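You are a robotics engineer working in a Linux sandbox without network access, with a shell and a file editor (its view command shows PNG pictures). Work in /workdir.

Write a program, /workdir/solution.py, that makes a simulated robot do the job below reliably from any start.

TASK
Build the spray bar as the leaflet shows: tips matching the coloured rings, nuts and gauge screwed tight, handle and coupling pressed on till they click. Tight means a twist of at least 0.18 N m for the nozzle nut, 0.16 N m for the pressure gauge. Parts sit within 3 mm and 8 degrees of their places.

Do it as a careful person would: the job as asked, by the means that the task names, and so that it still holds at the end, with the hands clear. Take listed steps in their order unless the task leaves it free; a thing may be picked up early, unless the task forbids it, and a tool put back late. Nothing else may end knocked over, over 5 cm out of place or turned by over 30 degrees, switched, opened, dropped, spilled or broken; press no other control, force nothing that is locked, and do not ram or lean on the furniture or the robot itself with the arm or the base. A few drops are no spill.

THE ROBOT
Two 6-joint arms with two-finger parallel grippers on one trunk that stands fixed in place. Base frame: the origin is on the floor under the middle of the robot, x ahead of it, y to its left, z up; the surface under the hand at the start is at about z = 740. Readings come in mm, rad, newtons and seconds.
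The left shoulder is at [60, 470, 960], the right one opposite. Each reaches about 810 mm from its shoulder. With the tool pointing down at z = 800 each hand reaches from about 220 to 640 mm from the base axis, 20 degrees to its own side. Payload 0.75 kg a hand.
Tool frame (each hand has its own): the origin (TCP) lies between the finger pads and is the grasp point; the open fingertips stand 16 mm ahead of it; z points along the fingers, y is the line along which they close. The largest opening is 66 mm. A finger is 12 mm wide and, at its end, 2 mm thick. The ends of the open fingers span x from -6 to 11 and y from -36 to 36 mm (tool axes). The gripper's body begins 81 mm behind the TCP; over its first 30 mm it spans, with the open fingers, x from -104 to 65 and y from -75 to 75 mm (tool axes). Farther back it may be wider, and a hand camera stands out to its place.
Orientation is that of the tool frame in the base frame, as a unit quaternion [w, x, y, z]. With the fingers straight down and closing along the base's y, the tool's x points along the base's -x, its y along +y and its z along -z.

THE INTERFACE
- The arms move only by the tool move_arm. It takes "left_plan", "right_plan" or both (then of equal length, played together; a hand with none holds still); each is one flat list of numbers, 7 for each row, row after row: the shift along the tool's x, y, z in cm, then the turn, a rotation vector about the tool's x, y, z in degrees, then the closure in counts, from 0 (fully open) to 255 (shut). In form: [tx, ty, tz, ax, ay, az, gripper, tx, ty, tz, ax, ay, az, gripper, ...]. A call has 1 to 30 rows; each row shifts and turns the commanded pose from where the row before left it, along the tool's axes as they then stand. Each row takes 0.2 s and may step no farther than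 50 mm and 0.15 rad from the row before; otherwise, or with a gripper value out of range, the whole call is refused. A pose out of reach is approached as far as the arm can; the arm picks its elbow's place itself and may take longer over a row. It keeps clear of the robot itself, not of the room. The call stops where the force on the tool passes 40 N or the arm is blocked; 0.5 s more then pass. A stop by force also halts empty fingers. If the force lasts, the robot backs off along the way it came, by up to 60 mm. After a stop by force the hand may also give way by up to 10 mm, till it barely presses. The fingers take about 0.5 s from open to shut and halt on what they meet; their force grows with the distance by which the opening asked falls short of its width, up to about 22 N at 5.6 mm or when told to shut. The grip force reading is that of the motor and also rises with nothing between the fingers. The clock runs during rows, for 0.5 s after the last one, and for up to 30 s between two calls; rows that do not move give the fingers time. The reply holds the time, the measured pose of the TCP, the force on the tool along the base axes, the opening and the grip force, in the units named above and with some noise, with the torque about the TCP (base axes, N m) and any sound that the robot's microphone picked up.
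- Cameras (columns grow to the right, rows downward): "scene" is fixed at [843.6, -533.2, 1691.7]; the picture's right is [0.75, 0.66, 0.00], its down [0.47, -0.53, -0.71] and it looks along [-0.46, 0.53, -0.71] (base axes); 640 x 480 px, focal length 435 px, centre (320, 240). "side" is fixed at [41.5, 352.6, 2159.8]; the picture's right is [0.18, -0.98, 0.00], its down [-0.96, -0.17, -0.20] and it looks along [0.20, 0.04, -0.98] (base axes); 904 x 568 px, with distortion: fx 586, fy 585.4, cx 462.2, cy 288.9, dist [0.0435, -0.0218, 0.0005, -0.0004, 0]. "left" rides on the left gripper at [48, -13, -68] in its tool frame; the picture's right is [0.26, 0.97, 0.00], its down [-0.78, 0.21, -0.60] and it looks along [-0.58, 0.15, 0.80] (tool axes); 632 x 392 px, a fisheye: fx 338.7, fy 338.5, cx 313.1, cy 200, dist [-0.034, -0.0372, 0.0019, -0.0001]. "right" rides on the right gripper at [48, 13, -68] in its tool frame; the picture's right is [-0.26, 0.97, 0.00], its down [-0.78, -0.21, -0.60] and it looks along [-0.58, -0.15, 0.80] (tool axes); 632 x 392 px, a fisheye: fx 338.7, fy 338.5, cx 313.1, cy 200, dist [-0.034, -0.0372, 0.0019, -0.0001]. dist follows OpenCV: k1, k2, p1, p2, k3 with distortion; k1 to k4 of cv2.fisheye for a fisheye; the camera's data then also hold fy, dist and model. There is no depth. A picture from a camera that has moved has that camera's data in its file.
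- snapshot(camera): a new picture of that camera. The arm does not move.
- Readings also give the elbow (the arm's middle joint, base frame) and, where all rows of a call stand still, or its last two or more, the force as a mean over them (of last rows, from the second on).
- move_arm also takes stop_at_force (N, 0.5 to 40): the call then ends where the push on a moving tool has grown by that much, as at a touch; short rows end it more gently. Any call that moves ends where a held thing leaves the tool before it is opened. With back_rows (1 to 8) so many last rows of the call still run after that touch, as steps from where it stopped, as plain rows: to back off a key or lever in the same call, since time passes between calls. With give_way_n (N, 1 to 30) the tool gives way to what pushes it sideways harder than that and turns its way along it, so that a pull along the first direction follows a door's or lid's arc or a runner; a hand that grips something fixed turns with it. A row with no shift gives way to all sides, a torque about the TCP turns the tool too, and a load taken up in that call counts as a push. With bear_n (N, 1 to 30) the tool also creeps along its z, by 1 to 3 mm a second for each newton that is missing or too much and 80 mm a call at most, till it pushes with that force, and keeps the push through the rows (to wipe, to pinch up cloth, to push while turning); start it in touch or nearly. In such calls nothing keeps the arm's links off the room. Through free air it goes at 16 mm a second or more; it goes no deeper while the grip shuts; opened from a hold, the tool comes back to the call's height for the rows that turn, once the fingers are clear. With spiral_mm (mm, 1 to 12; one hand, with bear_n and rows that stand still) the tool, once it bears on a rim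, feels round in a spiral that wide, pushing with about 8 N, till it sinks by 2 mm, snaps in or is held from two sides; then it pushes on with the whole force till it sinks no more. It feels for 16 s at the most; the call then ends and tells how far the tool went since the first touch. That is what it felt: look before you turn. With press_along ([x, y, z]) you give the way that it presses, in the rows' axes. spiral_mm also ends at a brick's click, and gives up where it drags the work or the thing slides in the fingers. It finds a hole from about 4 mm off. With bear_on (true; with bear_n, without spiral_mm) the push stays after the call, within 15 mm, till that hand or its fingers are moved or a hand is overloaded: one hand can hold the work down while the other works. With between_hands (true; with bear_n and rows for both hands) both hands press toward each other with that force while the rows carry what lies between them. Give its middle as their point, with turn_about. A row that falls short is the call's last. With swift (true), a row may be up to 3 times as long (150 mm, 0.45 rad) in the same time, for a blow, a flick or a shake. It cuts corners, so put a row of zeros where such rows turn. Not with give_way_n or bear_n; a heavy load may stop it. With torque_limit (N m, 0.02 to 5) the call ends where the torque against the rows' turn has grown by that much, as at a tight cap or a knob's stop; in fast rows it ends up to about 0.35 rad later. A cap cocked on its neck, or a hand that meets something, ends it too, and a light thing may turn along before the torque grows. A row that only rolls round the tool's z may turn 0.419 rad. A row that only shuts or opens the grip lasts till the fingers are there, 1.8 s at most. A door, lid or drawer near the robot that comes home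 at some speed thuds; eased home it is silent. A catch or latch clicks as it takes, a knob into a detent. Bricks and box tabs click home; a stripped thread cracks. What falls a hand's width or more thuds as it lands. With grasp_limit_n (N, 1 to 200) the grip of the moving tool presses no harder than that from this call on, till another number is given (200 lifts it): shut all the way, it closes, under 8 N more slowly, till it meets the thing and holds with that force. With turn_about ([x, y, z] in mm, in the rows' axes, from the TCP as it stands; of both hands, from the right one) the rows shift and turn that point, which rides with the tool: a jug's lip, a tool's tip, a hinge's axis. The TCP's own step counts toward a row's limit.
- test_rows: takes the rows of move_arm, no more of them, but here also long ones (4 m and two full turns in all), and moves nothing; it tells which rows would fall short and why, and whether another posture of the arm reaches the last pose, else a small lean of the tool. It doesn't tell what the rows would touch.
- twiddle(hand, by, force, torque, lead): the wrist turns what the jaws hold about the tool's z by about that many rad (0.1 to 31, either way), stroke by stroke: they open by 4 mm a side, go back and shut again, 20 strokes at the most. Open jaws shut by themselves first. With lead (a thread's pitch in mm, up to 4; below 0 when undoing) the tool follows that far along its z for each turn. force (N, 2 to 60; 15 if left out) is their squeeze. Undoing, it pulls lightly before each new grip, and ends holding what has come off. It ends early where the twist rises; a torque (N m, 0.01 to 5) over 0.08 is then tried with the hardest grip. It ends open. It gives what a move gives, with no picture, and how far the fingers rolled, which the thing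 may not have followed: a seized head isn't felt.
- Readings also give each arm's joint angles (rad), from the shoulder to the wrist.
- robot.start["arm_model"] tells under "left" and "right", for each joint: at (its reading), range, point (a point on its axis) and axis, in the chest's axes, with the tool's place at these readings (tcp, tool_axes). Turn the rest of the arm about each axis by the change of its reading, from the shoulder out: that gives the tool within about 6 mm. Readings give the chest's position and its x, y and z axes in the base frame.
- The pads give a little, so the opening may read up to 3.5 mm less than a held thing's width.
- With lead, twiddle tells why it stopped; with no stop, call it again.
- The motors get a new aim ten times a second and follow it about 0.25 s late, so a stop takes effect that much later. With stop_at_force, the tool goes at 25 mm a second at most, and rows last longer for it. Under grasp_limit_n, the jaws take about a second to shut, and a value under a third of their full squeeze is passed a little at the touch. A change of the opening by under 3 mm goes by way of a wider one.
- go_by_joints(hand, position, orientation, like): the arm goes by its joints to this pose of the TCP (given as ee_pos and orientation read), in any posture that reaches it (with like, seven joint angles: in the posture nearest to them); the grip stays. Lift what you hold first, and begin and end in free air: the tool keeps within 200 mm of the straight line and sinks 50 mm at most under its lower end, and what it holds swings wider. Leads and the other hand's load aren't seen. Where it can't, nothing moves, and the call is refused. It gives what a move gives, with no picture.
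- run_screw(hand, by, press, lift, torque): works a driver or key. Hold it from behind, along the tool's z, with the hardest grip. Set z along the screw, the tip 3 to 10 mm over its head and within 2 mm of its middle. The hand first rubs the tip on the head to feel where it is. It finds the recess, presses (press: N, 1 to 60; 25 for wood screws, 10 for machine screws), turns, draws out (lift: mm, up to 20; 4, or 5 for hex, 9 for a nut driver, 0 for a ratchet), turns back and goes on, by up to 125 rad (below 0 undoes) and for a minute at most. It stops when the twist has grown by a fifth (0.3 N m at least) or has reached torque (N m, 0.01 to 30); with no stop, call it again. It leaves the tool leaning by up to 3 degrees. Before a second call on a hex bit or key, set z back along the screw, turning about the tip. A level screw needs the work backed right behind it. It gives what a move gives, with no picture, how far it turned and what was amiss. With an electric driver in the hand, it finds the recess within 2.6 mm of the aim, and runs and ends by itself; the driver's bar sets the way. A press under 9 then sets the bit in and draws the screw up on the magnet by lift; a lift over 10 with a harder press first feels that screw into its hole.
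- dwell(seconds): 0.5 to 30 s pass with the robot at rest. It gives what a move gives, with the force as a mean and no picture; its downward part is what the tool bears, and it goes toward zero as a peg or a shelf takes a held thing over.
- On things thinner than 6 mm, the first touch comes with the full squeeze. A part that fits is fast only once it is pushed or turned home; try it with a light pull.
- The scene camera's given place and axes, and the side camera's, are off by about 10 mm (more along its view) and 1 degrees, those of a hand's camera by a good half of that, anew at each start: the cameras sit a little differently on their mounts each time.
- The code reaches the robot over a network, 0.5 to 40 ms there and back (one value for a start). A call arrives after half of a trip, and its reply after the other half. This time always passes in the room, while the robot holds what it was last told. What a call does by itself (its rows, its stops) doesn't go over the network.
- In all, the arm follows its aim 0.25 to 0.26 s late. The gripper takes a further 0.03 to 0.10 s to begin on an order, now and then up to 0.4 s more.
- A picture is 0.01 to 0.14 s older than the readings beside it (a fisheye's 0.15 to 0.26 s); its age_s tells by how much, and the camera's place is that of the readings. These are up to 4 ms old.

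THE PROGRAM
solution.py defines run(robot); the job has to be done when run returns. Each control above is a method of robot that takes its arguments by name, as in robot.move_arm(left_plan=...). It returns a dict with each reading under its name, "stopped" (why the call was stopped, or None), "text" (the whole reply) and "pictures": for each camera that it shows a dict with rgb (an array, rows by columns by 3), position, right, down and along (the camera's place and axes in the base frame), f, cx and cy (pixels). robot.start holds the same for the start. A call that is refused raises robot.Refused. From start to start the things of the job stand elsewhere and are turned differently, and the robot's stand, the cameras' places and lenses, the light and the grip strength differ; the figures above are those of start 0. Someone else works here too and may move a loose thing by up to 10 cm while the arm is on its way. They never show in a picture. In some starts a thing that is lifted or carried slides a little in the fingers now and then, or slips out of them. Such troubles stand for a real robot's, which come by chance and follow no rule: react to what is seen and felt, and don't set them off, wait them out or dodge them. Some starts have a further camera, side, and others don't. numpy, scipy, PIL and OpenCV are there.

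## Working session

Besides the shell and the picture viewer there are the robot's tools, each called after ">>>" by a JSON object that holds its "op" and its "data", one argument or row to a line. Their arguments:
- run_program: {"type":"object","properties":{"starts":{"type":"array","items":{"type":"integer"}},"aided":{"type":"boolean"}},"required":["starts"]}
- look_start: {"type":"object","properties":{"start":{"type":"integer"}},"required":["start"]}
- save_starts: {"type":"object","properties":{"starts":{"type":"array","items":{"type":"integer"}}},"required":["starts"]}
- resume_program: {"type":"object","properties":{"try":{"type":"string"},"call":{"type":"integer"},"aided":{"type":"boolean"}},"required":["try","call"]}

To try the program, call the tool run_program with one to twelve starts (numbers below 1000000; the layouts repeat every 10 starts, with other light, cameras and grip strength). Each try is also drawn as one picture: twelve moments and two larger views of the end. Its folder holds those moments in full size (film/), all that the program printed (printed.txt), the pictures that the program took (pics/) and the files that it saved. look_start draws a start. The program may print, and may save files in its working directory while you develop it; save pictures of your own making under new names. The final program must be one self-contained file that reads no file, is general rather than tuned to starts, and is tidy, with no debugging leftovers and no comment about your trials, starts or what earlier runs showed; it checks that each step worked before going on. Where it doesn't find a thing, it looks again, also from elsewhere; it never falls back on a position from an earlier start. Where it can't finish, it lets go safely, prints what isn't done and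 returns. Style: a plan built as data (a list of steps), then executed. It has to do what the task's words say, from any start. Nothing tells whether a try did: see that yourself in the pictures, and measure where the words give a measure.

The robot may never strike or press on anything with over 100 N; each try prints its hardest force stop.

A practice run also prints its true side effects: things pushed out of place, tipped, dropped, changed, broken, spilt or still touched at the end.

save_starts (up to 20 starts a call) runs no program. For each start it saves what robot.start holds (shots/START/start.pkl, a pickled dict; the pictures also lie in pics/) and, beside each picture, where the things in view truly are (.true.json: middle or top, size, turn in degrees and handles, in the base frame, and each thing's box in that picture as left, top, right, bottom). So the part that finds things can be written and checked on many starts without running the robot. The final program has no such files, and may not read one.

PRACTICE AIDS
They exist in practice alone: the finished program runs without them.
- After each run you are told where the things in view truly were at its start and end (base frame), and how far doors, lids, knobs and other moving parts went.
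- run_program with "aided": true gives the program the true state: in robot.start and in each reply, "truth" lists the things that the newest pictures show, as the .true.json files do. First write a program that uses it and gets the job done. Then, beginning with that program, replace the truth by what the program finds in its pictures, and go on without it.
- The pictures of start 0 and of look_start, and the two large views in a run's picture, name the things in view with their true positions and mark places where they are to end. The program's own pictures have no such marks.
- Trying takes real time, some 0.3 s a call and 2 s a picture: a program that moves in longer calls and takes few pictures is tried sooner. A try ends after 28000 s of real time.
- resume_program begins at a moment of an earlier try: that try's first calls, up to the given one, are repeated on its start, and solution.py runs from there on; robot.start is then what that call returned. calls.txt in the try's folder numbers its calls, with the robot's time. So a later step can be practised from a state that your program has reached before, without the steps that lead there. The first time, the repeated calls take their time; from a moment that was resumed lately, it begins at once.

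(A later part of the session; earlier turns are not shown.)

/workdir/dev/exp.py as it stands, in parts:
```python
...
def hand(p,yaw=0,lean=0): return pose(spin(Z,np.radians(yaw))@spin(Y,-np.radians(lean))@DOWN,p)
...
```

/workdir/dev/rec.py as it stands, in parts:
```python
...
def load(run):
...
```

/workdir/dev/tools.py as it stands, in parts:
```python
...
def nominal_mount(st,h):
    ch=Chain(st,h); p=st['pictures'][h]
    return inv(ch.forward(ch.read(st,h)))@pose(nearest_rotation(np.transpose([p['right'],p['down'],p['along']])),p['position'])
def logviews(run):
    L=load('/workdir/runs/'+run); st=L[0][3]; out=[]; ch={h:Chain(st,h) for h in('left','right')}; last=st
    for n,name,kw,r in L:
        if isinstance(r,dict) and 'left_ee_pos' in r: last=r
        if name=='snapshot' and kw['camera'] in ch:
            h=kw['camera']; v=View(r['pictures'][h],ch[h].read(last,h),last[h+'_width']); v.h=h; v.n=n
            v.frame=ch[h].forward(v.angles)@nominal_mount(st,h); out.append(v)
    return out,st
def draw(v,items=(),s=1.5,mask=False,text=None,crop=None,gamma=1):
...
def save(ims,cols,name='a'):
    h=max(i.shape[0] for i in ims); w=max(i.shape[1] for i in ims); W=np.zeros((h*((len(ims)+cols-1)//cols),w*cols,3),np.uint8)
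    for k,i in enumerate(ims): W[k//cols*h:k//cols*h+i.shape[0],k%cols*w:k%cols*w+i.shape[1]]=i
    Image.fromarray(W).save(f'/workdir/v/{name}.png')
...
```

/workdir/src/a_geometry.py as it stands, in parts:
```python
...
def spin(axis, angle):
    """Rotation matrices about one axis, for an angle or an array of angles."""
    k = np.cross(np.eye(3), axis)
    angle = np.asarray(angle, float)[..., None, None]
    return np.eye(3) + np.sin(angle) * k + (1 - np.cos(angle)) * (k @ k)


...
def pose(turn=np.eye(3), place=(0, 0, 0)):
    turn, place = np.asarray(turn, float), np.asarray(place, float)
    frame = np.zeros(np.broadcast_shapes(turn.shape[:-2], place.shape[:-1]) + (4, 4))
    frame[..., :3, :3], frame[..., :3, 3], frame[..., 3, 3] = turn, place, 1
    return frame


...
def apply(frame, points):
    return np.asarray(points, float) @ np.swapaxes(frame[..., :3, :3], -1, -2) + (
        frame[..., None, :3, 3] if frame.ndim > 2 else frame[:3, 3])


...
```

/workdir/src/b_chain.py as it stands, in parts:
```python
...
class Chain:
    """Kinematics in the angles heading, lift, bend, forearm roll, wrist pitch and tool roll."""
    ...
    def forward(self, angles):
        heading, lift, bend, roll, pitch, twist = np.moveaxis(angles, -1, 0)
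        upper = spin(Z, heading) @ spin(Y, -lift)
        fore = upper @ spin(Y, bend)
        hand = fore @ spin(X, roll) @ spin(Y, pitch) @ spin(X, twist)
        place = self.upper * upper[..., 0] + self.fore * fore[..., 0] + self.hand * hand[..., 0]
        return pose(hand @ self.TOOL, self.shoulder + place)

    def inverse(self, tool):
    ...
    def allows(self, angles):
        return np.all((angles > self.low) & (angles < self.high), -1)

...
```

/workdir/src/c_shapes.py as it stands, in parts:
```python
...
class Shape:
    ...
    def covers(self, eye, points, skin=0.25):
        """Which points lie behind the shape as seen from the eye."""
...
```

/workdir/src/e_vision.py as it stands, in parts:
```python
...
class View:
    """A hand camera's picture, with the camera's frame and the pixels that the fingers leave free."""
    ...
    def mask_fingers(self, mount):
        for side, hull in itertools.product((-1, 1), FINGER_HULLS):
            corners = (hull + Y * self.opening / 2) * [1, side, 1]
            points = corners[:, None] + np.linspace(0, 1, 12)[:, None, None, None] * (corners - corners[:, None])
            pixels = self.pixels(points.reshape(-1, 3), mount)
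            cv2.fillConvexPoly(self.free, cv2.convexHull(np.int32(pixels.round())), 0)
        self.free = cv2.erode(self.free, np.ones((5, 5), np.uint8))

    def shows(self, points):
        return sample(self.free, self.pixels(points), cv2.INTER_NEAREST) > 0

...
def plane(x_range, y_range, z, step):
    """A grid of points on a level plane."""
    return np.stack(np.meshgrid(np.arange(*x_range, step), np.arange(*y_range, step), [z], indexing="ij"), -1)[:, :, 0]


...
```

```bash
cd /workdir; cat dev/exp.py dev/rec.py dev/lib.py dev/tools.py dev/show.py; cat solution.py; ls runs shots; ls shots/0 shots/0/pics; cat shots/0/pics/*right.true.json | head -60
```

```text
from lib import *
from rec import Rec
import pickle
def given_mount(arm,st):
    p=st['pictures'][arm.side]
    return inv(arm.chain.forward(arm.chain.read(st,arm.side)))@pose(nearest_rotation(np.transpose([p['right'],p['down'],p['along']])),p['position'])
def hand(p,yaw=0,lean=0): return pose(spin(Z,np.radians(yaw))@spin(Y,-np.radians(lean))@DOWN,p)
def jmove(arm,a,**k):
    n=2+int(np.abs(a-arm.angles).max()/0.02); return arm.follow(np.linspace(arm.angles,a,n+1)[1:],**k)
def setup(robot,arm,other):
    s=1 if arm.side=='left' else -1; vs=[]
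    for p,yaw,lean,w in (((290,s*150,980),0,0,66),((350,s*200,910),-s*60,10,50),((400,s*170,900),s*20,20,36),((430,s*260,930),-s*110,-10,66)):
        arm.open_to(w); jmove(arm,arm.chain.inverse(hand(p,yaw,lean)),rest=2); vs.append(arm.look())
    M,sc=find_mount(vs,given_mount(arm,robot.start)); arm.model=Calibration(arm.chain,M); print('mount',sc,M[:3,3])
    for v in vs: v.mask_fingers(M); print(arm.model.place(v,BOARD),'%.2f'%v.board.score,v.board.count)
def park(arm):
    s=1 if arm.side=='left' else -1
    if arm.model and arm.tool[2,3]<140: arm.glide(shift(Z*(150-arm.tool[2,3]))@arm.tool)
    jmove(arm,arm.chain.inverse(hand((340,s*450,950))))
def see(arm,others=(),note=None):
    v=arm.look(); v.mask_fingers(arm.model.mount); b=arm.tool; ok=arm.model.place(v,BOARD,others); print('  see',arm.robot.n,ok,'%.2f'%v.board.score,v.board.count,gap(arm.tool,b)[:3])
    arm.robot.note('view',(v.frame,note)); return v
def rep(arm,t):
    r=arm.reply; h=arm.side
    print(t,'n',arm.robot.n,'t',r['time'],'tool',arm.tool[:3,3],'w',arm.opening,'gf',r[h+'_gripper_force'],'F',r[h+'_force'],'T',r[h+'_torque'],'lag',(arm.angles-arm.aim)*1000,r['stopped'],[l for l in r['text'].split('\n') if not l.startswith(('left_','right_','time','chest')) and 'joints allow' not in l])
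def over(arm,goal,h=135):
    if arm.tool[2,3]<h-10: arm.glide(shift(Z*(h-arm.tool[2,3]))@arm.tool)
    a=arm.model.angles(shift(Z*(h-goal[2,3]))@goal); assert arm.chain.allows(a),a
    jmove(arm,a)
def pick(arm,shape,xy,tipz,width,yaw,lean=0,z=0,padx=3.5,turn=0):
    P=pose(spin(Z,turn),(*xy,z)); pad=np.array([padx,0,16]); G=lambda P:hand(P[:3,3]+Z*tipz,yaw,lean)@shift(-pad)
    arm.open_to(min(66,width+24)); over(arm,G(P)); arm.glide(shift(Z*35)@G(P),rest=2,pace=.6); v=see(arm)
    f=fit_edges([(v,shape)],P,trust((5,5,.3),(1,1,5)),(10,8,6,4,3,2,1.5)); print('  part',f.frame[:3,3],'%.2f'%f.score); P=f.frame
    arm.glide(shift(Z*14)@G(P),pace=.3); print('   above',arm.miss(G(P),pad)[:3]); arm.glide(G(P),pace=.15); print('   at grip',arm.miss(G(P),pad)[:3])
    arm.grip(0); rep(arm,'gripped'); held=inv(arm.tool)@P; held[1,3]=0
    arm.glide(shift(Z*45)@arm.tool,pace=.5,rest=2); rep(arm,'lifted')
    return inhand(arm,shape,held)
def inhand(arm,shape,held,hide=True):
    v=see(arm,[(shape,arm.tool@held)]); f=fit_edges([(v,shape)],arm.tool@held,trust((1.5,.3,.7),(.5,2,2),arm.tool[:3,:3]),(8,6,4,3,2,1.5)); new=inv(arm.tool)@f.frame
    arm.robot.note('fit',(v.frame,shape,f.frame))
    g=gap(new,held); print('  held',new[:3,3],'change',g[:3],np.degrees(g[3:]),'%.2f'%f.score,f.count); return new
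def goal_for(arm,held,seat,yaw,lean=0):
    R=hand((0,0,0),yaw,lean)[:3,:3]; R=swing(R@held[:3,2],Z)@R
    return pose(R,np.array(seat)-R@held[:3,3])
def hover(arm,shape,held,top,yaw,lean=0,gapz=3,square=False):
    G=goal_for(arm,held,top,yaw,lean); over(arm,G,G[2,3]+45); arm.glide(shift(Z*18)@G,pace=.4,rest=2)
    held=inhand(arm,shape,held); G=goal_for(arm,held,top,yaw,lean)
    if square:
        P=G@held; e=wrap(np.arctan2(P[1,0],P[0,0]),np.pi); print('   yaw',np.degrees(e)); G=turned_about(np.array(top,float),spin(Z,-e))@G
    arm.glide(shift(Z*gapz)@G,pace=.15); print('   hover',arm.miss(G,held[:3,3])[:3]); return G,held
def down(arm,G,held,depths):
    for d in depths:
        arm.glide(shift(-Z*d)@G,pace=.1,gain=0); rep(arm,'  down %g: %s'%(d,arm.miss(G,held[:3,3])[:3]))
def leave(arm,width,h=35):
    arm.follow([arm.angles],way=np.zeros(6),gain=0); arm.open_to(min(66,width+14)); arm.send([arm.aim+1e-4],2); rep(arm,'opened'); arm.glide(shift(Z*h)@arm.tool,pace=.3,rest=2); rep(arm,'left'); return see(arm)
def keep(arms,name):
    rb=arms['left'].robot
    for a in arms.values(): a.robot=None
    pickle.dump((rb.n,arms),open(name+'.pkl','wb')); print('CHECKPOINT',name,rb.n)
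    for a in arms.values(): a.robot=rb
def restore(robot,path):
    n,arms=pickle.load(open(path,'rb')); robot.n=n
    for a in arms.values(): a.robot=robot
    return arms

def bear(arm,G,held,n=8,rows=1,**k):
    t=arm.reply['time']; arm.send([arm.aim]*rows,bear_n=n,press_along=(-Z@arm.tool[:3,:3]).round(4).tolist(),**k); arm._forget_aim(np.zeros(6))
    rep(arm,'  bear %.1fs: %s'%(arm.reply['time']-t,arm.miss(G,held[:3,3])[:3]))

def put(arm,held,xy,yaw,width):
    G=goal_for(arm,held,(*xy,0),yaw); over(arm,G); arm.glide(shift(Z*12)@G,pace=.6); arm.glide(G,pace=.15); leave(arm,width)
def twid(arm,**k):
    t=arm.reply['time']; a=arm.angles; arm._read(arm.robot.twiddle(hand=arm.side,**k)); arm._forget_aim(np.zeros(6)); arm.open_to(arm.opening); rep(arm,'twiddle %.1fs'%(arm.reply['time']-t)); print('   angles',a,arm.angles)
def turn_test(arm,axis,width,n,step=0.3,limit=0.6):
    axis=np.array([*axis,0.]); total=0
    for i in range(n):
        if arm.angles[5]+step>2.9:
            arm._forget_aim(np.zeros(6)) if False else None
            T=arm.tool; arm.open_to(min(66,width+14)); arm.follow([arm.angles+1e-3*Z[[0,2,0,0,0,0]]],rest=1)
            arm.follow(arm.model.angles(np.array([turned_about(axis,spin(Z,a))@T for a in np.linspace(0,4.5,60)]))); arm.grip(0); rep(arm,'regrip')
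        cmd=arm.model.tool(arm.aim); a0=arm.angles[5]
        T=pose(spin(Z,-step)@cmd[:3,:3],cmd[:3,3]); off=arm.tool[:3,3]-axis; T[:3,3]+=spin(Z,-step)@off-off-Z*step*0.25
        arm.send(list(arm.model.angles(line(cmd,T,3)))); total+=arm.angles[5]-a0; r=arm.reply; h=arm.side
        print('%.2f'%total,arm.tool[:3,3],r[h+'_force'],r[h+'_torque'],'twist lag %.0f'%((arm.angles-arm.aim)[5]*1000),arm.opening,[l for l in r['text'].split('\n') if not l.startswith(('left_','right_','time','chest')) and 'joints allow' not in l])
        if abs(r[h+'_torque'][2])>limit: break
def notes(r): return [l for l in r['text'].split('\n') if not l.startswith(('left_','right_','time','chest')) and 'joints allow' not in l]
def screw_test(arm,axis,z,width,padx=2.5,limit=0.15,fine=14,grasp=200):
    axis=np.array([*axis,0.]); total=0; G0=hand(axis+Z*z,35)@shift(-X*padx); tw=arm.model.angles(G0)[5]
    at=lambda t: turned_about(axis,spin(Z,tw-t))@G0
    arc=lambda a,b,dz=0: arm.model.angles(np.array([shift(-Z*dz)@at(t) for t in np.linspace(a,b,2+int(abs(b-a)/.05))[1:]]))
    for k in range(6):
        arm.open_to(min(66,width+16)); arm.follow(arc(arm.angles[5],arm.angles[5]),rest=1,gain=0); arm.follow(arc(arm.angles[5],-2.8),pace=2.8,swift=True); print('  back',arm.miss(at(-2.8),X*padx)[:3])
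        arm.grip(0,grasp_limit_n=grasp); a0=arm.angles[5]; t=arm.reply['time']
        dz=3-arm.miss(at(a0),X*padx)[2]; st=arm.follow(arc(a0,2.0,dz),gain=0,way=np.array([0,-1,1,0,-1,1.]),torque_limit=limit); total+=arm.angles[5]-a0; rep(arm,'stroke %.2f %s'%(total,arm.miss(at(arm.angles[5]),X*padx)[:3]))
        if st: break
    for i in range(fine):
        a0=arm.angles[5]; arm.send([arm.aim+np.eye(6)[5]*0.025],2); total+=arm.angles[5]-a0; r=arm.reply; h=arm.side
        print('%.3f'%total,arm.miss(at(arm.angles[5]),X*padx)[:3],r[h+'_torque'],'lag %.0f'%((arm.angles-arm.aim)[5]*1000),arm.opening,notes(r))
"""Development only: records every call and reply."""
import pickle, time, numpy as np
class Rec:
    def __init__(s, robot):
        s.r=robot; s.start=robot.start; s.Refused=robot.Refused; s.n=0
        s.f=open('log.pkl','wb'); s.dump('start',{},robot.start)
    def dump(s,name,kw,r):
        pickle.dump((s.n,name,kw,r),s.f); s.f.flush()
    def note(s,name,data):
        s.dump('note',{'name':name},data)
    def __getattr__(s,name):
        def call(**kw):
            r=getattr(s.r,name)(**kw); s.n+=1; s.dump(name,kw,r); return r
        return call
def load(run):
    import glob
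    if isinstance(run,int): run=glob.glob(f'/workdir/runs/{run:03d}_*')[0]
    out=[]
    with open(run+'/log.pkl','rb') as f:
        while True:
            try: out.append(pickle.load(f))
            except (EOFError,pickle.UnpicklingError): break
    return out
"""Development only: loads the source files into one namespace."""
import glob as _g
for _f in ['/workdir/src/_head.py']+sorted(_g.glob('/workdir/src/[a-z]_*.py')):
    exec(compile(open(_f).read(),_f,'exec'),globals())
np.set_printoptions(precision=2,suppress=True,linewidth=200)
from lib import *
from rec import load
from PIL import Image, ImageDraw
import pickle,time,sys
def nominal_mount(st,h):
    ch=Chain(st,h); p=st['pictures'][h]
    return inv(ch.forward(ch.read(st,h)))@pose(nearest_rotation(np.transpose([p['right'],p['down'],p['along']])),p['position'])
def logviews(run):
    L=load('/workdir/runs/'+run); st=L[0][3]; out=[]; ch={h:Chain(st,h) for h in('left','right')}; last=st
    for n,name,kw,r in L:
        if isinstance(r,dict) and 'left_ee_pos' in r: last=r
        if name=='snapshot' and kw['camera'] in ch:
            h=kw['camera']; v=View(r['pictures'][h],ch[h].read(last,h),last[h+'_width']); v.h=h; v.n=n
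            v.frame=ch[h].forward(v.angles)@nominal_mount(st,h); out.append(v)
    return out,st
def draw(v,items=(),s=1.5,mask=False,text=None,crop=None,gamma=1):
    im=v.rgb.copy() if gamma==1 else np.uint8(255*(v.rgb/255.)**gamma)
    im=cv2.resize(im,None,fx=s,fy=s,interpolation=cv2.INTER_CUBIC)
    if mask:
        cs,_=cv2.findContours(cv2.resize(v.free,None,fx=s,fy=s,interpolation=cv2.INTER_NEAREST),cv2.RETR_LIST,cv2.CHAIN_APPROX_NONE); cv2.drawContours(im,cs,-1,(0,255,255),1)
    for shape,T in items:
        eye=apply(inv(T),v.eye); e=shape.outline(eye); e=e[~shape.covers(eye,e[:,:3])]; P=apply(T,e[:,:3])
        if v.free is not None: P=P[v.shows(P)]
        for u,w in (v.pixels(P)+.5)*s-.5: cv2.circle(im,(int(round(u)),int(round(w))),1,(255,0,255),-1)
    if crop is not None:
        P,r=crop; u,w=(v.pixels(np.array(P,float))+.5)*s; im=np.array(Image.fromarray(im).crop((int(u-r*s),int(w-r*s),int(u-r*s)+int(2*r*s),int(w-r*s)+int(2*r*s))))
    if text: cv2.putText(im,text,(4,14),0,0.45,(0,255,255),1,cv2.LINE_AA)
    return im
def save(ims,cols,name='a'):
    h=max(i.shape[0] for i in ims); w=max(i.shape[1] for i in ims); W=np.zeros((h*((len(ims)+cols-1)//cols),w*cols,3),np.uint8)
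    for k,i in enumerate(ims): W[k//cols*h:k//cols*h+i.shape[0],k%cols*w:k%cols*w+i.shape[1]]=i
    Image.fromarray(W).save(f'/workdir/v/{name}.png')
def calibrate(runs,verbose=False):
    V=[]
    for run in runs:
        v,st=logviews(run); V+=v
    cal={}
    for h in('left','right'):
        vs=[v for v in V if v.h==h]; pick={round(v.opening):v for v in vs if v.opening>30}
        M,sc=find_mount(list(pick.values()),nominal_mount(st,h)); c=cal[h]=Calibration(Chain(st,h),M)
        for v in vs:
            v.mask_fingers(M); t=time.time(); c.tweak=np.eye(4); pred=c.tool(v.angles); v.ok=c.place(v,BOARD)
            g=gap(c.tool(v.angles),pred)
            if verbose: print(h,v.n,v.ok,'%.2f %4d'%(v.board.score,v.board.count),g[:3],np.degrees(g[3:]),'%.2f'%(time.time()-t))
        if verbose: print(c.errors[:3],np.degrees(c.errors[3:12]),c.errors[12:15],np.degrees(c.errors[15:]),inv(c._parts(c.errors)[0])[:3,3])
        for v in vs:
            c.tweak=np.eye(4); v.frame=c.camera(v.angles); n=len(c.sightings)
            if v.ok: c.place(v,BOARD); del c.sightings[n:]
    return V,cal
def cached(name='t5.pkl'):
    V,cal=pickle.load(open('/workdir/dev/'+name,'rb'))
    for v in V: v.image=cv2.GaussianBlur(v.rgb.astype(np.float32),(0,0),0.5)
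    return V,cal
def best_views(V,P,n=8):
    P=np.array(P,float); c=[v for v in V if v.ok and v.shows(P+np.array([[0,0,0],[12,0,0],[-12,0,0],[0,12,0],[0,-12,0.]])).all() and not BOARD.covers(v.eye,P[None])[0]]
    return sorted(c,key=lambda v:norm(v.eye-P))[:n]
def ortho_view(v,P,r=40,res=0.25,gamma=.7):
    """picture resampled on the vertical plane through P that faces the camera"""
    P=np.array(P,float); side=unit(np.cross(Z,v.eye-P)); s=np.arange(-r,r,res)
    G=P+s[None,:,None]*side-s[:,None,None]*Z
    im=np.uint8(255*(sample(v.image,v.pixels(G),cv2.INTER_CUBIC).clip(0,255)/255)**gamma).copy()
    for k in range(-r,r,10): i=int((k+r)/res); cv2.line(im,(i,0),(i,6),(0,255,255)); cv2.line(im,(0,i),(6,i),(0,255,255))
    cv2.putText(im,'%d el%.0f d%.0f'%(v.n,np.degrees(np.arcsin(unit(v.eye-P)[2])),norm(v.eye-P)),(10,20),0,.45,(0,255,255))
    return im
from scipy.optimize import least_squares
from scipy.spatial import cKDTree
def fit_dims(vs,build,p,fixed=(),reaches=(6,5,4,3,2,2,1.5),others=()):
    p=dict(p); keys=[k for k in p if k not in fixed]
    def proj(v,shape,T,vis=False):
        eye=apply(inv(T),v.eye); e=shape.outline(eye)
        if vis:
            e=e[~shape.covers(eye,e[:,:3])]; e=e[v.shows(apply(T,e[:,:3]))]
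            for o in others: e=e[~o.covers(v.eye,apply(T,e[:,:3]),0.)]
        P=apply(T,e[:,:3]); uv=v.pixels(P); return P,uv,unit(v.pixels(P+.05*e[:,3:]@T[:3,:3].T)-uv)@[[0,1],[-1,0]]
    for R in reaches:
        sh,T=build(p); ms=[]
        for v in vs:
            P,uv,n=proj(v,sh,T,True); o,w=v.find_edges(uv,n,R); ms.append((P,uv+n*o[:,None],w))
        def res(x):
            sh,T=build({**p,**{k:p[k]+d for k,d in zip(keys,x)}}); r=[]
            for v,(P,m,w) in zip(vs,ms):
                Q,uv,n=proj(v,sh,T); i=cKDTree(Q).query(P)[1]; r.append(((uv[i]-m)*n[i]).sum(1)*np.sqrt(w))
            return np.r_[np.concatenate(r),x*.5]
        x=np.zeros(len(keys))
        for _ in range(2):
            r,J=slope(res,x,1e-3); J[np.abs(J).max(1)>30]=0; W=1/(1+(r/(.3*R))**2); x=x-np.linalg.solve(J.T*W@J,J.T*W@r)
        for k,d in zip(keys,x): p[k]+=d
    print({k:round(float(v),2) for k,v in p.items()},'med %.2f'%np.median(np.abs(r)))
    return p,build(p)
def closeups(vs,shape,T,P,r,n=5,px=280):
    out=[]
    for v in vs[:n]:
        rp=r/norm(v.eye-P)*338; out.append(draw(v,[(shape,T)],s=px/2/rp,crop=(P,rp),gamma=.7)[:px,:px])
    return out+[np.zeros((9,9,3),np.uint8)]*(n-len(out))
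def noted(run):
    """views of a run with the frames and fits that were noted"""
    L=load('/workdir/runs/'+run); out=[]; last=None
    for n,name,kw,r in L:
        if isinstance(r,dict) and 'left_ee_pos' in r: last=r
        if name=='snapshot' and kw['camera'] in('left','right'):
            h=kw['camera']; v=View(r['pictures'][h],None,last[h+'_width']); v.h=h; v.n=n; v.items=[]; v.note=None; out.append(v)
        if name=='note' and kw['name']=='view': out[-1].frame,out[-1].note=r
        if name=='note' and kw['name']=='fit': out[-1].items.append(r[1:])
    return out
from tools import *
run=sys.argv[1]; ns=[int(a) for a in sys.argv[2].split(',')] if len(sys.argv)>2 else None; r=int(sys.argv[3]) if len(sys.argv)>3 else 70
V=[v for v in noted(run) if not ns or v.n in ns]; ims=[]
for v in V:
    c=np.array([313+(8 if v.h=='right' else -8),165.]); P=v.eye+v.rays(c)*100
    ims.append(draw(v,v.items,s=200/r,crop=(P,r),text=str(v.n)))
save(ims,min(4,len(ims)))
import sys; sys.path.insert(0,'/workdir/dev')
from exp import *
def run(robot):
    robot=Rec(robot); arms=restore(robot,'/workdir/runs/014_start0/c6.pkl'); L,R=arms.values()
    R.open_to(66); over(R,hand((0,-215,97),35),150); R.glide(hand((0,-215,97),35),pace=.4)
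    screw_test(R,(0,-215),96,50,limit=.18,fine=8,grasp=17); R.grip(66); R.grip(0,grasp_limit_n=200)
    for i in range(5):
        R.send([R.aim+np.eye(6)[5]*0.03],2); print(R.angles[5],R.reply['right_torque'],R.reply['right_gripper_force'],notes(R.reply))
    leave(R,50)
    held=pick(R,HANDLE_SHAPE,(-84,-70),8,52,-3,padx=3,turn=-0.05); put(R,held,(-190,40),0,52); park(R); keep(arms,'c7')
    held=pick(L,HANDLE_SHAPE,(-190,40),8,52,0,padx=3)
    G,held=hover(L,HANDLE_SHAPE,held,(0,213,74),0,square=True); keep(arms,'c8'); down(L,G,held,(3,6,9,12,15,18,21,24)); inhand(L,HANDLE_SHAPE,held); leave(L,52); keep(arms,'c9')
runs:
002_start8
003_start0
004_start0
004_start11
005_start0
006_start0
006_start4
007_start0
008_start0
009_start0
010_start0
011_start0
012_start0
013_start0
014_start0
015_start0
016_start0

shots:
0
1
10
11
12
13
14
15
16
17
18
19
2
3
4
5
6
7
8
9
shots/0:
pics
start.pkl

shots/0/pics:
000_left.json
000_left.png
000_left.true.json
000_right.json
000_right.png
000_right.true.json
000_scene.json
000_scene.png
000_scene.true.json
000_side.json
000_side.png
000_side.true.json
{"time_s": 0.0, "things": [{"name": "nozzle strainer", "centre": [283.0, -54.0, 764.0], "size": [19.0, 19.0, 33.0], "yaw": 147.0, "tilt": 0, "foot_top_z": [748.0, 781.0], "box": [380, -34, 409, -9]}, {"name": "red spray tip", "centre": [304.0, -131.0, 759.0], "size": [19.0, 19.0, 22.0], "yaw": 51.0, "tilt": 0, "foot_top_z": [748.0, 770.0], "box": [297, 6, 320, 27]}, {"name": "nozzle strainer", "centre": [382.0, 194.0, 764.0], "size": [19.0, 19.0, 33.0], "yaw": -36.0, "tilt": 0, "foot_top_z": [748.0, 781.0], "box": [586, 57, 613, 86]}, {"name": "yellow spray tip", "centre": [574.0, -7.0, 759.0], "size": [19.0, 19.0, 22.0], "yaw": 126.0, "tilt": 0, "foot_top_z": [748.0, 770.0]}, {"name":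 "nozzle strainer", "centre": [304.0, 0.0, 764.0], "size": [19.0, 19.0, 33.0], "yaw": -163.0, "tilt": 0, "foot_top_z": [748.0, 781.0], "box": [440, -17, 475, 10]}, {"name": "blue spray tip", "centre": [574.0, -271.0, 759.0], "size": [19.0, 19.0, 22.0], "yaw": 57.0, "tilt": 0, "foot_top_z": [748.0, 770.0], "box": [251, 256, 266, 274]}, {"name": "nozzle strainer", "centre": [542.0, 161.0, 764.0], "size": [19.0, 19.0, 33.0], "yaw": -89.0, "tilt": 0, "foot_top_z": [748.0, 781.0]}, {"name": "yellow spray tip", "centre": [562.0, -218.0, 759.0], "size": [19.0, 19.0, 22.0], "yaw": 41.0, "tilt": 0, "foot_top_z": [748.0, 770.0], "box": [286, 243, 301, 261]}, {"name": "nozzle strainer", "centre": [292.0, 83.0, 764.0], "size": [19.0, 19.0, 33.0], "yaw": -167.0, "tilt": 0, "foot_top_z": [748.0, 781.0], "box": [506, -31, 546, 3]}, {"name": "red spray tip", "centre": [387.0, -360.0, 759.0], "size": [19.0, 19.0, 22.0], "yaw": 129.0, "tilt": 0, "foot_top_z": [748.0, 770.0], "box": [125, 147, 143, 167]}, {"name": "nozzle nut", "centre": [358.0, 342.0, 760.0], "size": [31.0, 31.0, 24.0], "yaw": -151.0, "tilt": 0, "foot_top_z": [748.0, 772.0], "box": [631, 52, 638, 67]}, {"name": "nozzle nut", "centre": [517.0, 264.0, 760.0], "size": [31.0, 31.0, 24.0], "yaw": 13.0, "tilt": 0, "foot_top_z": [748.0, 772.0]}, {"name": "nozzle nut", "centre": [649.0, 256.0, 752.0], "size": [31.0, 31.0, 24.0], "yaw": -41.0, "tilt": 0, "foot_top_z": [740.0, 764.0]}, {"name": "nozzle nut", "centre": [274.0, 265.0, 760.0], "size": [31.0, 31.0, 24.0], "yaw": -24.0, "tilt": 0, "foot_top_z": [748.0, 772.0], "box": [590, -24, 617, 14]}, {"name": "nozzle nut", "centre": [639.0, 164.0, 752.0], "size": [31.0, 31.0, 24.0], "yaw": 27.0, "tilt": 0, "foot_top_z": [740.0, 764.0], "box": [548, 236, 568, 248]}, {"name": "pressure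 gauge", "centre": [317.0, -405.0, 771.0], "size": [50.0, 50.0, 46.0], "yaw": 141.0, "tilt": 0, "foot_top_z": [748.0, 794.0], "box": [52, 98, 98, 153]}]}
```

View /workdir/start0/pics/000_scene.png

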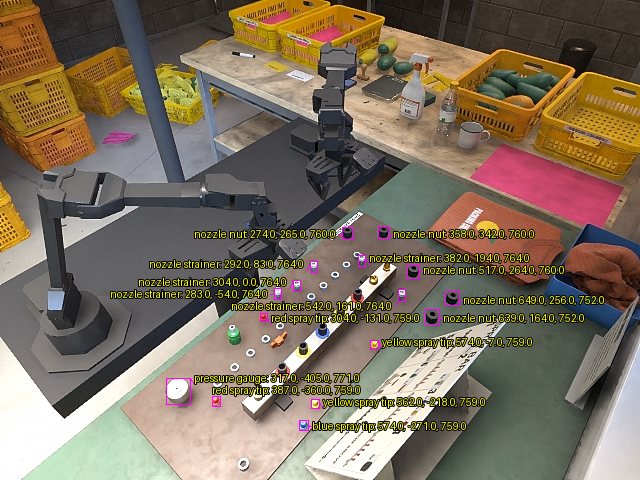

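View /workdir/start0/pics/000_side.png

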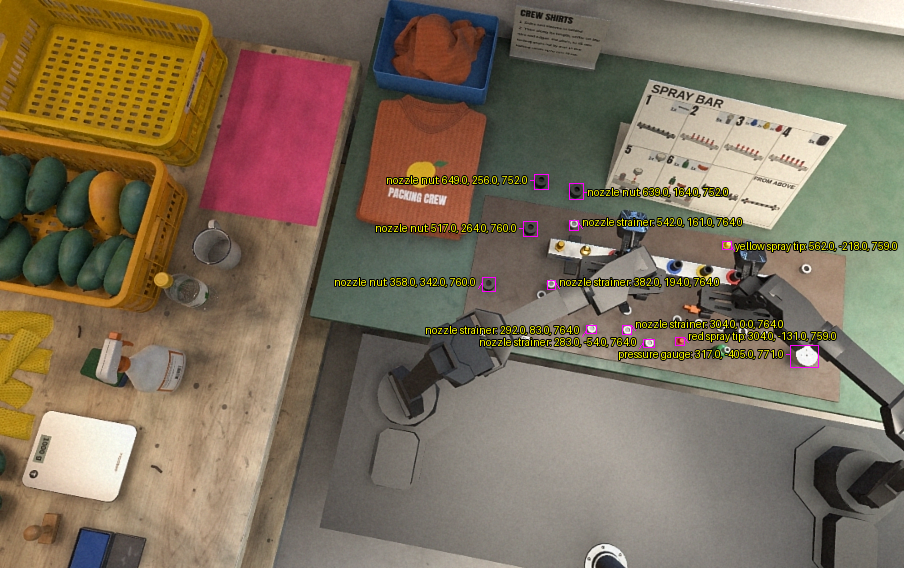

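```bash
cd /workdir/dev; cat t3.py; cat > lay.py <<'E'
from tools import *
import json,glob
T=pickle.load(open('t3.pkl','rb'))
out={}
for s in range(10):
    things={}
    for k in (s,s+10):
        for f in glob.glob(f'/workdir/shots/{k}/pics/*.true.json'):
            for t in json.load(open(f))['things']:
                things[(t['name'],round(t['centre'][0]/8),round(t['centre'][1]/8))]=t
    Fs=[T[k,h][2].frame for k in (s,s+10) for h in('left','right') if T[k,h][2].score>.45]
    p=np.mean([F[:3,3] for F in Fs],0); yaw=np.mean([np.arctan2(F[1,0],F[0,0]) for F in Fs])
    B=pose(spin(Z,yaw),(p[0],p[1],748)); print('layout',s,p,np.degrees(yaw).round(1),len(Fs))
    rows=sorted((t['name'],)+tuple(apply(inv(B),t['centre']).round().astype(int))+(t['tilt'],) for t in things.values())
    import itertools as it
    for n,g in it.groupby(rows,lambda r:r[0]): print('   ',n,' '.join('(%d,%d,%d%s)'%(r[1],r[2],r[3],' t%d'%r[4] if r[4] else '') for r in g))
E
python3 lay.py
```

```text
from tools import *
ims=[]; out={}
for s in range(20):
    st=pickle.load(open(f'../shots/{s}/start.pkl','rb'))
    for h in('left','right'):
        ch=Chain(st,h); v=View(st['pictures'][h],ch.read(st,h),st[h+'_width']); M0=nominal_mount(st,h)
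        t=time.time(); M,sc=find_mount([v],M0); t1=time.time()-t
        v.frame=ch.forward(v.angles)@M; v.mask_fingers(M)
        t=time.time(); f=find_board(v,748); t2=time.time()-t
        g=gap(M,M0); b=gap(f.frame,np.eye(4))
        print(s,h,'%.2f'%sc,g[:3],np.degrees(g[3:]),'| %.2f %d'%(f.score,f.count),b[:3].round(),np.degrees(b[3:]).round(1),'%.1f %.1f'%(t1,t2))
        ims.append(draw(v,[(BOARD,f.frame)],s=0.75,mask=True,text=f'{s}{h}')); out[s,h]=(v,M,f)
pickle.dump(out,open('t3.pkl','wb'))
save(ims[:16],4)
layout 0 [463.62 -81.05 749.07] -0.4 4
    blue spray tip (112,-189,11)
    nozzle nut (-192,345,12) (-108,422,12) (51,345,12) (174,246,4) (183,338,4)
    nozzle strainer (-181,26,16) (-173,163,16) (-160,80,16) (-83,275,16) (77,243,16)
    pressure gauge (-145,-325,23)
    red spray tip (-159,-51,11) (-75,-279,11)
    yellow spray tip (99,-136,11) (110,75,11)
layout 1 [520.68 -80.52 748.51] 2.4 4
    blue spray tip (-207,-101,11)
    nozzle nut (-156,182,12) (-73,386,12) (21,458,12) (165,252,4) (188,329,4)
    nozzle strainer (-164,358,16) (-104,447,16) (-99,544,8) (-79,91,16) (87,290,16)
    pressure gauge (52,-403,23)
    red spray tip (-129,-11,11) (99,84,11)
    yellow spray tip (-179,-263,11) (-96,50,11)
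layout 2 [ 516.67 -149.87  746.69] -0.4 4
    blue spray tip (181,-280,0 t105)
    nozzle nut (-180,277,12) (-158,354,12) (-135,445,12) (-33,451,12) (103,443,12)
    nozzle strainer (-86,462,16) (-80,237,16) (-72,105,16) (94,257,16) (100,299,16)
    pressure gauge (113,-332,23)
    red spray tip (-193,47,11) (84,-250,11)
    yellow spray tip (-153,-90,11) (-132,-327,11)
layout 3 [464.43 -78.18 741.37] -2.6 3
    blue spray tip (-125,-334,11)
    nozzle nut (-121,448,12) (-66,455,12) (-31,377,12) (84,203,12) (119,397,9 t21)
    nozzle strainer (-191,232,16) (-180,374,16) (37,363,16) (111,451,8) (154,289,8)
    pressure gauge (-176,-235,23)
    red spray tip (-147,-153,11) (116,-296,11)
    yellow spray tip (-182,10,11) (-43,-285,11)
layout 4 [513.59 -45.16 739.32] -1.5 4
    blue spray tip (-12,-456,0 t105)
    nozzle nut (-192,289,12) (-191,235,12) (-131,76,12) (-44,431,12) (175,363,4)
    nozzle strainer (-200,44,16) (-168,391,16) (-145,0,16) (81,460,16) (92,334,16)
    pressure gauge (111,-259,23)
    red spray tip (-158,122,11) (114,-108,11)
    yellow spray tip (-110,-300,11) (180,-273,3)
layout 5 [ 478.71 -137.79  747.16] 2.3 3
    blue spray tip (-170,-201,11)
    nozzle nut (-194,290,12) (-100,398,12) (-56,495,8 t17) (65,409,12) (134,329,10 t25)
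    nozzle strainer (-190,105,16) (-149,439,16) (-138,227,16) (-49,397,16) (78,66,16)
    pressure gauge (-78,-369,23)
    red spray tip (-150,-399,11) (-144,146,11)
    yellow spray tip (-191,-154,11) (-176,-67,11)
layout 6 [477.92 -94.46 751.61] -0.2 4
    blue spray tip (27,-378,11)
    nozzle nut (-220,244,12) (-23,426,12) (24,365,12) (78,56,12) (167,385,4)
    nozzle strainer (-202,317,16) (-125,60,16) (102,218,16) (152,472,8) (163,311,8)
    pressure gauge (89,-320,23)
    red spray tip (-38,-409,11) (149,-201,3)
    yellow spray tip (-143,-200,11) (90,-82,11)
layout 7 [480.01 -73.56 752.11] 4.3 3
    blue spray tip (61,-170,11)
    nozzle nut (-186,257,12) (-66,382,12) (-30,435,12) (97,352,12) (287,305,4) (288,304,4)
    nozzle strainer (-172,328,16) (-146,384,16) (-144,21,16) (-103,275,16) (113,268,16)
    pressure gauge (116,-335,15)
    red spray tip (-137,-360,11) (101,-32,11)
    yellow spray tip (-196,-374,11) (-133,213,11)
layout 8 [461.31 -98.27 745.57] -1.0 4
    blue spray tip (-200,-3,11)
    nozzle nut (-27,367,12) (91,471,12) (137,338,8 t18) (212,413,4) (270,408,4)
    nozzle strainer (-167,403,16) (-144,88,16) (-98,-112,16) (-89,432,16) (93,-12,16)
    pressure gauge (129,-380,23)
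    red spray tip (-181,213,11) (-92,-268,11)
    yellow spray tip (-75,-308,11) (-70,-60,11)
layout 9 [451.09 -84.94 738.73] -3.1 3
    blue spray tip (81,-283,11)
    nozzle nut (-179,391,12) (-125,460,12) (-35,456,12) (-26,347,12) (88,308,12)
    nozzle strainer (-180,295,16) (-176,77,16) (-94,47,16) (38,432,16) (192,318,8)
    pressure gauge (167,-338,15)
    red spray tip (-161,-3,11) (-91,-415,11)
    yellow spray tip (-80,2,11) (79,-418,11)
```

```bash
cd /workdir/dev; cat > a.py <<'E'
from tools import *
V,st=logviews('006_start4'); print([(v.h,v.n,v.eye.round()) for v in V])
save([draw(v,s=1,text='%s %d'%(v.h,v.n)) for v in V[:9]],3)
E
python3 a.py
```

```text
[('right', 3, array([ 371., -424.,  918.])), ('right', 5, array([ 371., -423.,  918.])), ('right', 7, array([ 372., -423.,  917.])), ('right', 9, array([ 372., -423.,  917.])), ('right', 11, array([ 372., -423.,  917.])), ('right', 13, array([ 372., -423.,  917.])), ('right', 15, array([ 372., -424.,  917.])), ('left', 18, array([348., 342., 917.])), ('left', 20, array([349., 342., 917.])), ('left', 22, array([349., 342., 917.])), ('left', 24, array([349., 342., 917.])), ('left', 26, array([349., 342., 917.])), ('left', 28, array([350., 342., 917.])), ('left', 30, array([350., 342., 917.])), ('right', 35, array([ 438., -483.,  865.])), ('right', 37, array([ 371., -483.,  842.])), ('right', 39, array([ 454., -572.,  843.])), ('right', 41, array([ 479., -408.,  848.])), ('right', 43, array([ 355., -385.,  963.]))]
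```

```bash
cd /workdir/dev; cat > a.py <<'E'
from tools import *
V,st=logviews('004_start11'); print([(v.h,v.n,v.eye.round().tolist()) for v in V])
save([draw(v,s=1,text='%s %d'%(v.h,v.n)) for v in V[:12]],3)
E
python3 a.py
```

```text
[('right', 4, [379.0, -363.0, 964.0]), ('right', 7, [429.0, -88.0, 1009.0]), ('right', 10, [310.0, -251.0, 977.0]), ('right', 13, [297.0, -53.0, 1033.0]), ('right', 16, [447.0, -217.0, 1006.0]), ('right', 19, [274.0, -213.0, 1024.0]), ('right', 22, [347.0, -142.0, 957.0]), ('right', 25, [292.0, -275.0, 996.0]), ('right', 28, [411.0, -201.0, 1026.0]), ('right', 31, [276.0, -305.0, 1036.0]), ('right', 34, [253.0, -243.0, 1018.0]), ('right', 37, [385.0, -235.0, 1047.0]), ('right', 40, [324.0, -199.0, 952.0]), ('right', 43, [416.0, -207.0, 970.0]), ('right', 46, [258.0, -255.0, 971.0]), ('right', 49, [266.0, -96.0, 944.0]), ('right', 52, [383.0, -120.0, 1029.0]), ('right', 55, [364.0, -260.0, 970.0]), ('right', 58, [304.0, -36.0, 964.0]), ('right', 61, [278.0, -115.0, 992.0]), ('right', 64, [411.0, -246.0, 975.0]), ('right', 67, [291.0, -48.0, 986.0]), ('right', 70, [398.0, -255.0, 1013.0]), ('right', 73, [394.0, -75.0, 1019.0]), ('right', 76, [337.0, -55.0, 1029.0]), ('right', 79, [324.0, -25.0, 1030.0]), ('right', 82, [395.0, -152.0, 980.0]), ('right', 85, [448.0, -247.0, 984.0]), ('right', 88, [419.0, -180.0, 1030.0]), ('right', 91, [235.0, -130.0, 972.0]), ('right', 94, [377.0, -141.0, 1035.0]), ('right', 97, [353.0, -260.0, 996.0]), ('right', 100, [386.0, -195.0, 970.0]), ('right', 103, [285.0, -185.0, 971.0]), ('right', 106, [311.0, -212.0, 996.0]), ('right', 109, [397.0, -234.0, 1038.0]), ('left', 113, [254.0, 162.0, 966.0]), ('left', 116, [405.0, 180.0, 1013.0]), ('left', 119, [291.0, 62.0, 954.0]), ('left', 122, [373.0, 251.0, 985.0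]), ('left', 125, [264.0, 298.0, 1023.0]), ('left', 128, [314.0, 242.0, 983.0]), ('left', 131, [269.0, -29.0, 990.0]), ('left', 134, [265.0, 298.0, 1024.0]), ('left', 137, [300.0, 29.0, 953.0]), ('left', 140, [322.0, 204.0, 949.0]), ('left', 143, [354.0, 165.0, 988.0]), ('left', 146, [259.0, 124.0, 1001.0]), ('left', 149, [444.0, 185.0, 1008.0]), ('left', 152, [273.0, 296.0, 948.0]), ('left', 155, [249.0, -19.0, 958.0]), ('left', 158, [310.0, 100.0, 1023.0]), ('left', 161, [363.0, 115.0, 999.0]), ('left', 164, [438.0, 128.0, 981.0]), ('left', 167, [396.0, 189.0, 950.0]), ('left', 170, [412.0, 269.0, 1003.0]), ('left', 173, [386.0, 88.0, 1022.0]), ('left', 176, [446.0, 236.0, 1034.0]), ('left', 179, [368.0, 60.0, 963.0]), ('left', 182, [451.0, 124.0, 982.0]), ('left', 185, [300.0, 326.0, 1038.0]), ('left', 188, [274.0, 63.0, 989.0]), ('left', 191, [278.0, 157.0, 946.0]), ('left', 194, [399.0, 281.0, 962.0]), ('left', 197, [389.0, 62.0, 1002.0]), ('left', 200, [277.0, 69.0, 988.0]), ('left', 203, [377.0, 243.0, 967.0]), ('left', 206, [359.0, 213.0, 959.0]), ('left', 209, [433.0, 252.0, 971.0]), ('left', 212, [399.0, 85.0, 987.0]), ('left', 215, [281.0, 191.0, 981.0]), ('left', 218, [387.0, 320.0, 1024.0])]
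```

View /workdir/v/a.png

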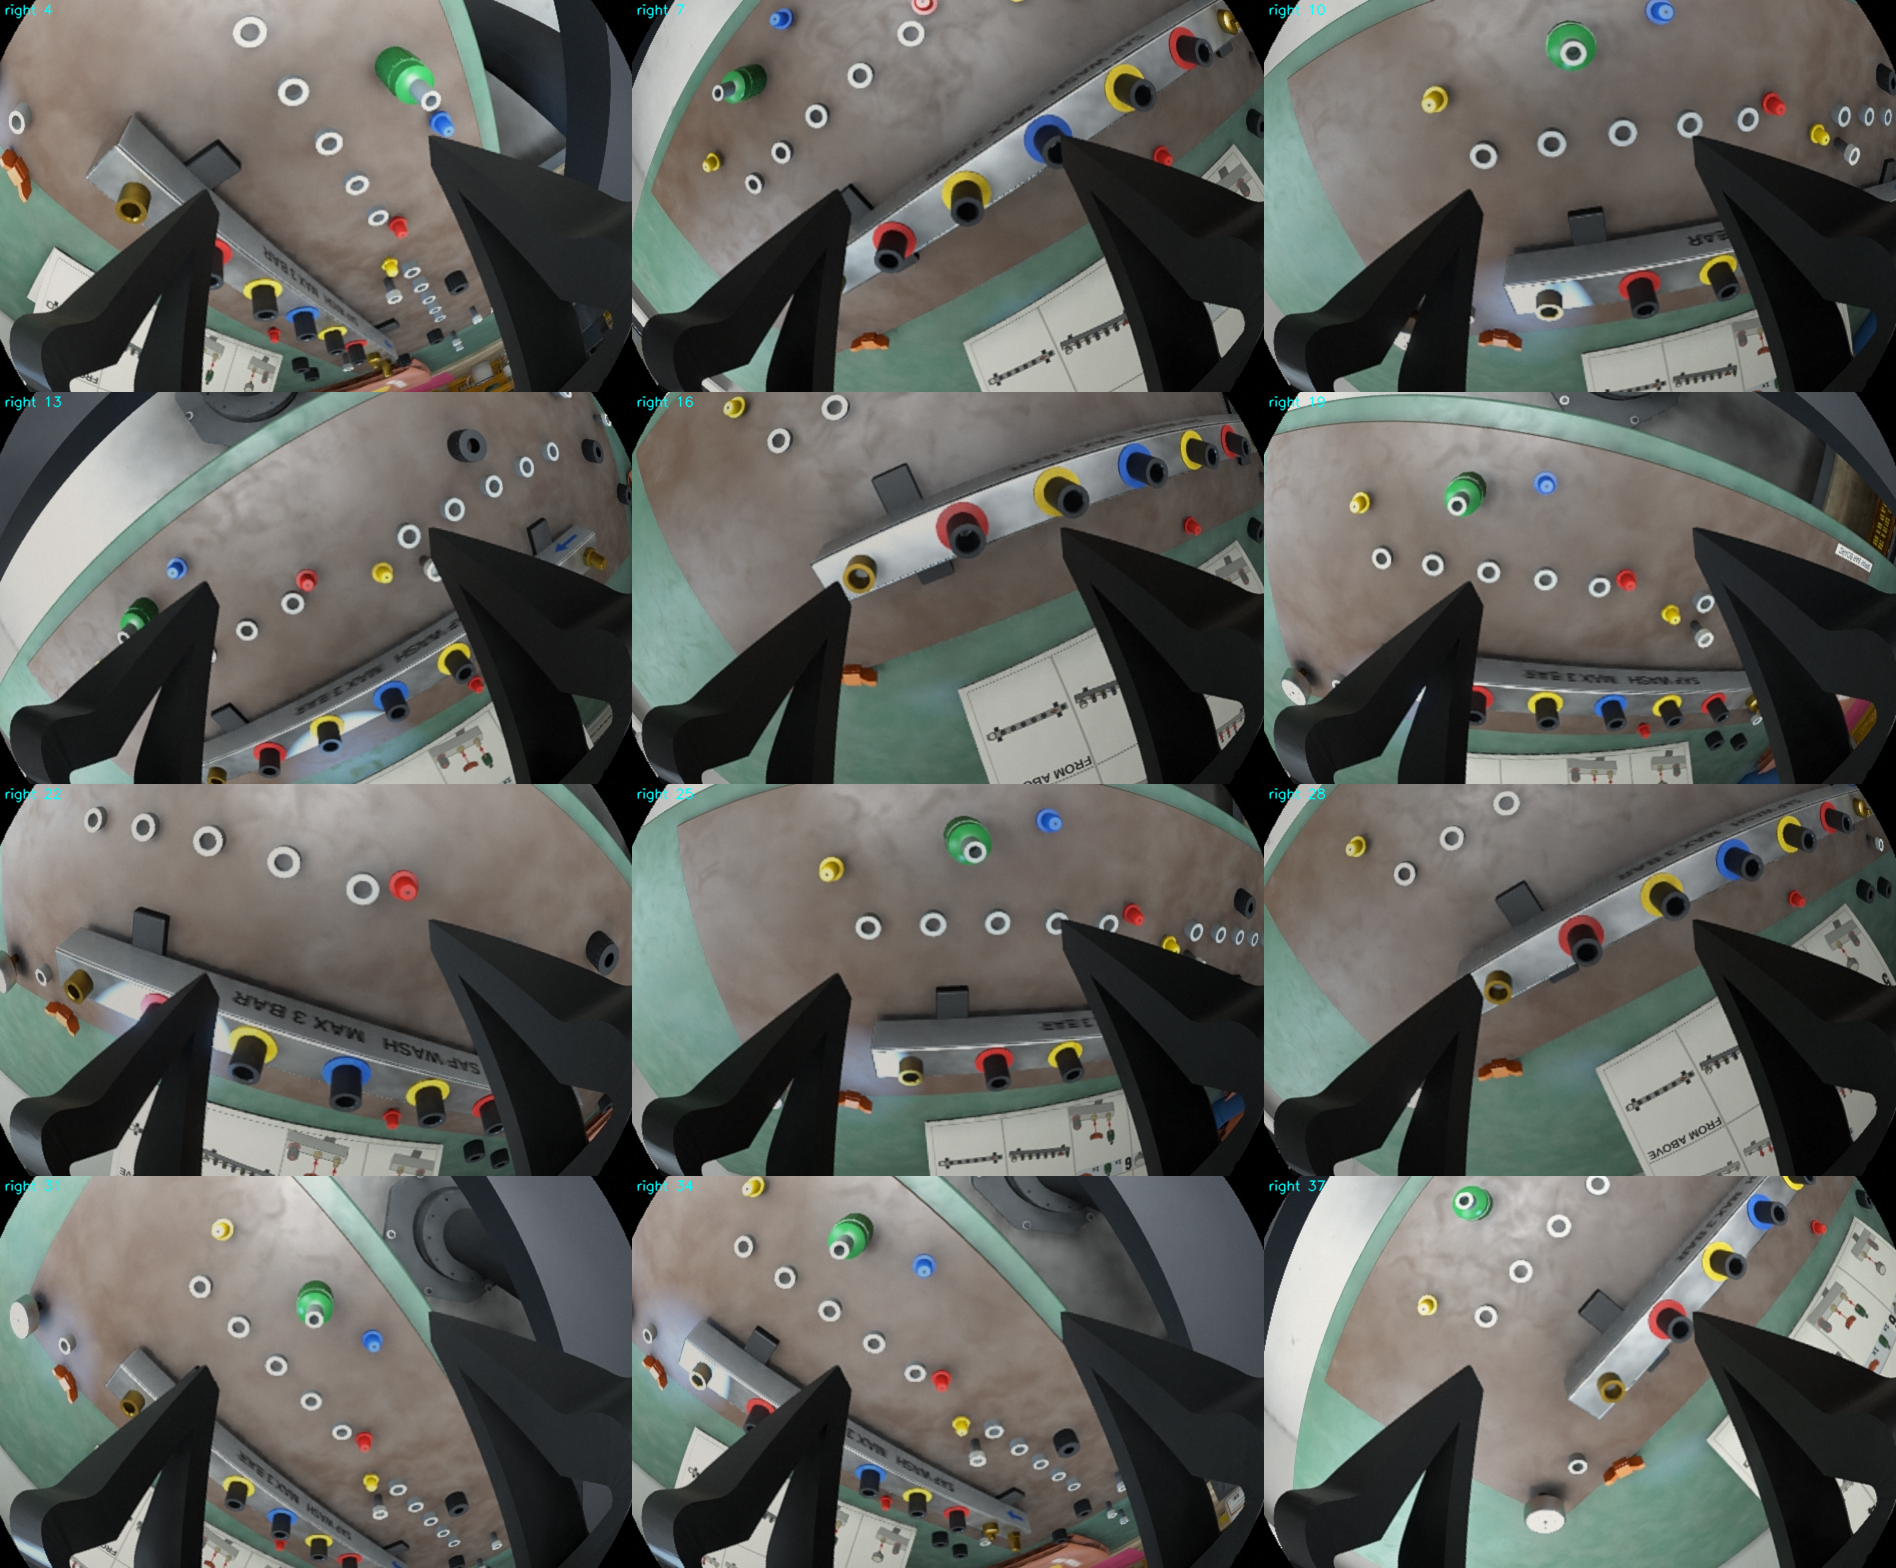

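```bash
cd /workdir/dev; cat > cover.py <<'E'
from tools import *
from exp import hand
st=pickle.load(open('../shots/0/start.pkl','rb'))
POSES={'left':[((240,110,1000),0,-8,66),((240,380,1000),0,-8,50),((440,400,1010),25,10,36),((470,150,1010),-10,12,66),((400,120,930),-90,0,66)],
 'right':[((240,-200,1000),0,-8,66),((240,-500,1000),0,-8,50),((450,-520,1010),-20,10,36),((490,-220,1010),10,12,66),((420,-250,930),90,0,66)]}
G=plane((170,880),(-700,560),755,4); best=np.full(G.shape[:2],9e3); cnt=np.zeros(G.shape[:2]); ims=[]
B=pose(place=(490,-100,748))
for h,ps in POSES.items():
    ch=Chain(st,h); M=nominal_mount(st,h)
    for p,yaw,lean,w in ps:
        a=ch.inverse(hand(p,yaw,lean)); print(h,p,a,ch.allows(a))
        v=View(st['pictures'][h],a,w); v.frame=ch.forward(a)@M; v.mask_fingers(M); v.free=cv2.erode(v.free,np.ones((17,17)))
        ok=v.shows(G)&~BOARD.covers(apply(inv(B),v.eye),apply(inv(B),G.reshape(-1,3))).reshape(G.shape[:2]); d=norm(G-v.eye,axis=-1); ok&=d<560; best=np.where(ok,np.minimum(best,d),best); cnt+=ok
        ims.append(np.dstack([np.uint8(ok*255)]*3)[::-1,::-1]//2+20)
a=cv2.applyColorMap(np.uint8(np.clip((best-200)/400,0,1)*255),cv2.COLORMAP_JET)[::-1,::-1,::-1]; b=np.dstack([np.uint8(cnt.clip(0,4)*60)]*3)[::-1,::-1]
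save(ims+[a,b],4)
E
python3 cover.py
```

```text
left (240, 110, 1000) [-1.05  1.17  1.32 -0.12  1.49 -1.03] True
left (240, 380, 1000) [-0.41  1.79  2.   -0.06  1.5  -0.4 ] True
left (440, 400, 1010) [-0.24  1.36  1.54  0.11  1.26 -0.7 ] True
left (470, 150, 1010) [-0.7   0.93  0.92  0.11  1.39 -0.54] True
left (400, 120, 930) [-0.8   0.88  1.1  -0.    1.35  0.77] True
right (240, -200, 1000) [0.91 1.41 1.63 0.11 1.44 0.89] True
right (240, -500, 1000) [-0.14  1.85  2.04 -0.02  1.52 -0.14] True
right (450, -520, 1010) [-0.11  1.36  1.53 -0.04  1.23  0.25] True
right (490, -220, 1010) [ 0.56  1.02  1.08 -0.08  1.32  0.39] True
right (420, -250, 930) [ 0.55  1.1   1.44  0.    1.22 -1.02] True
```

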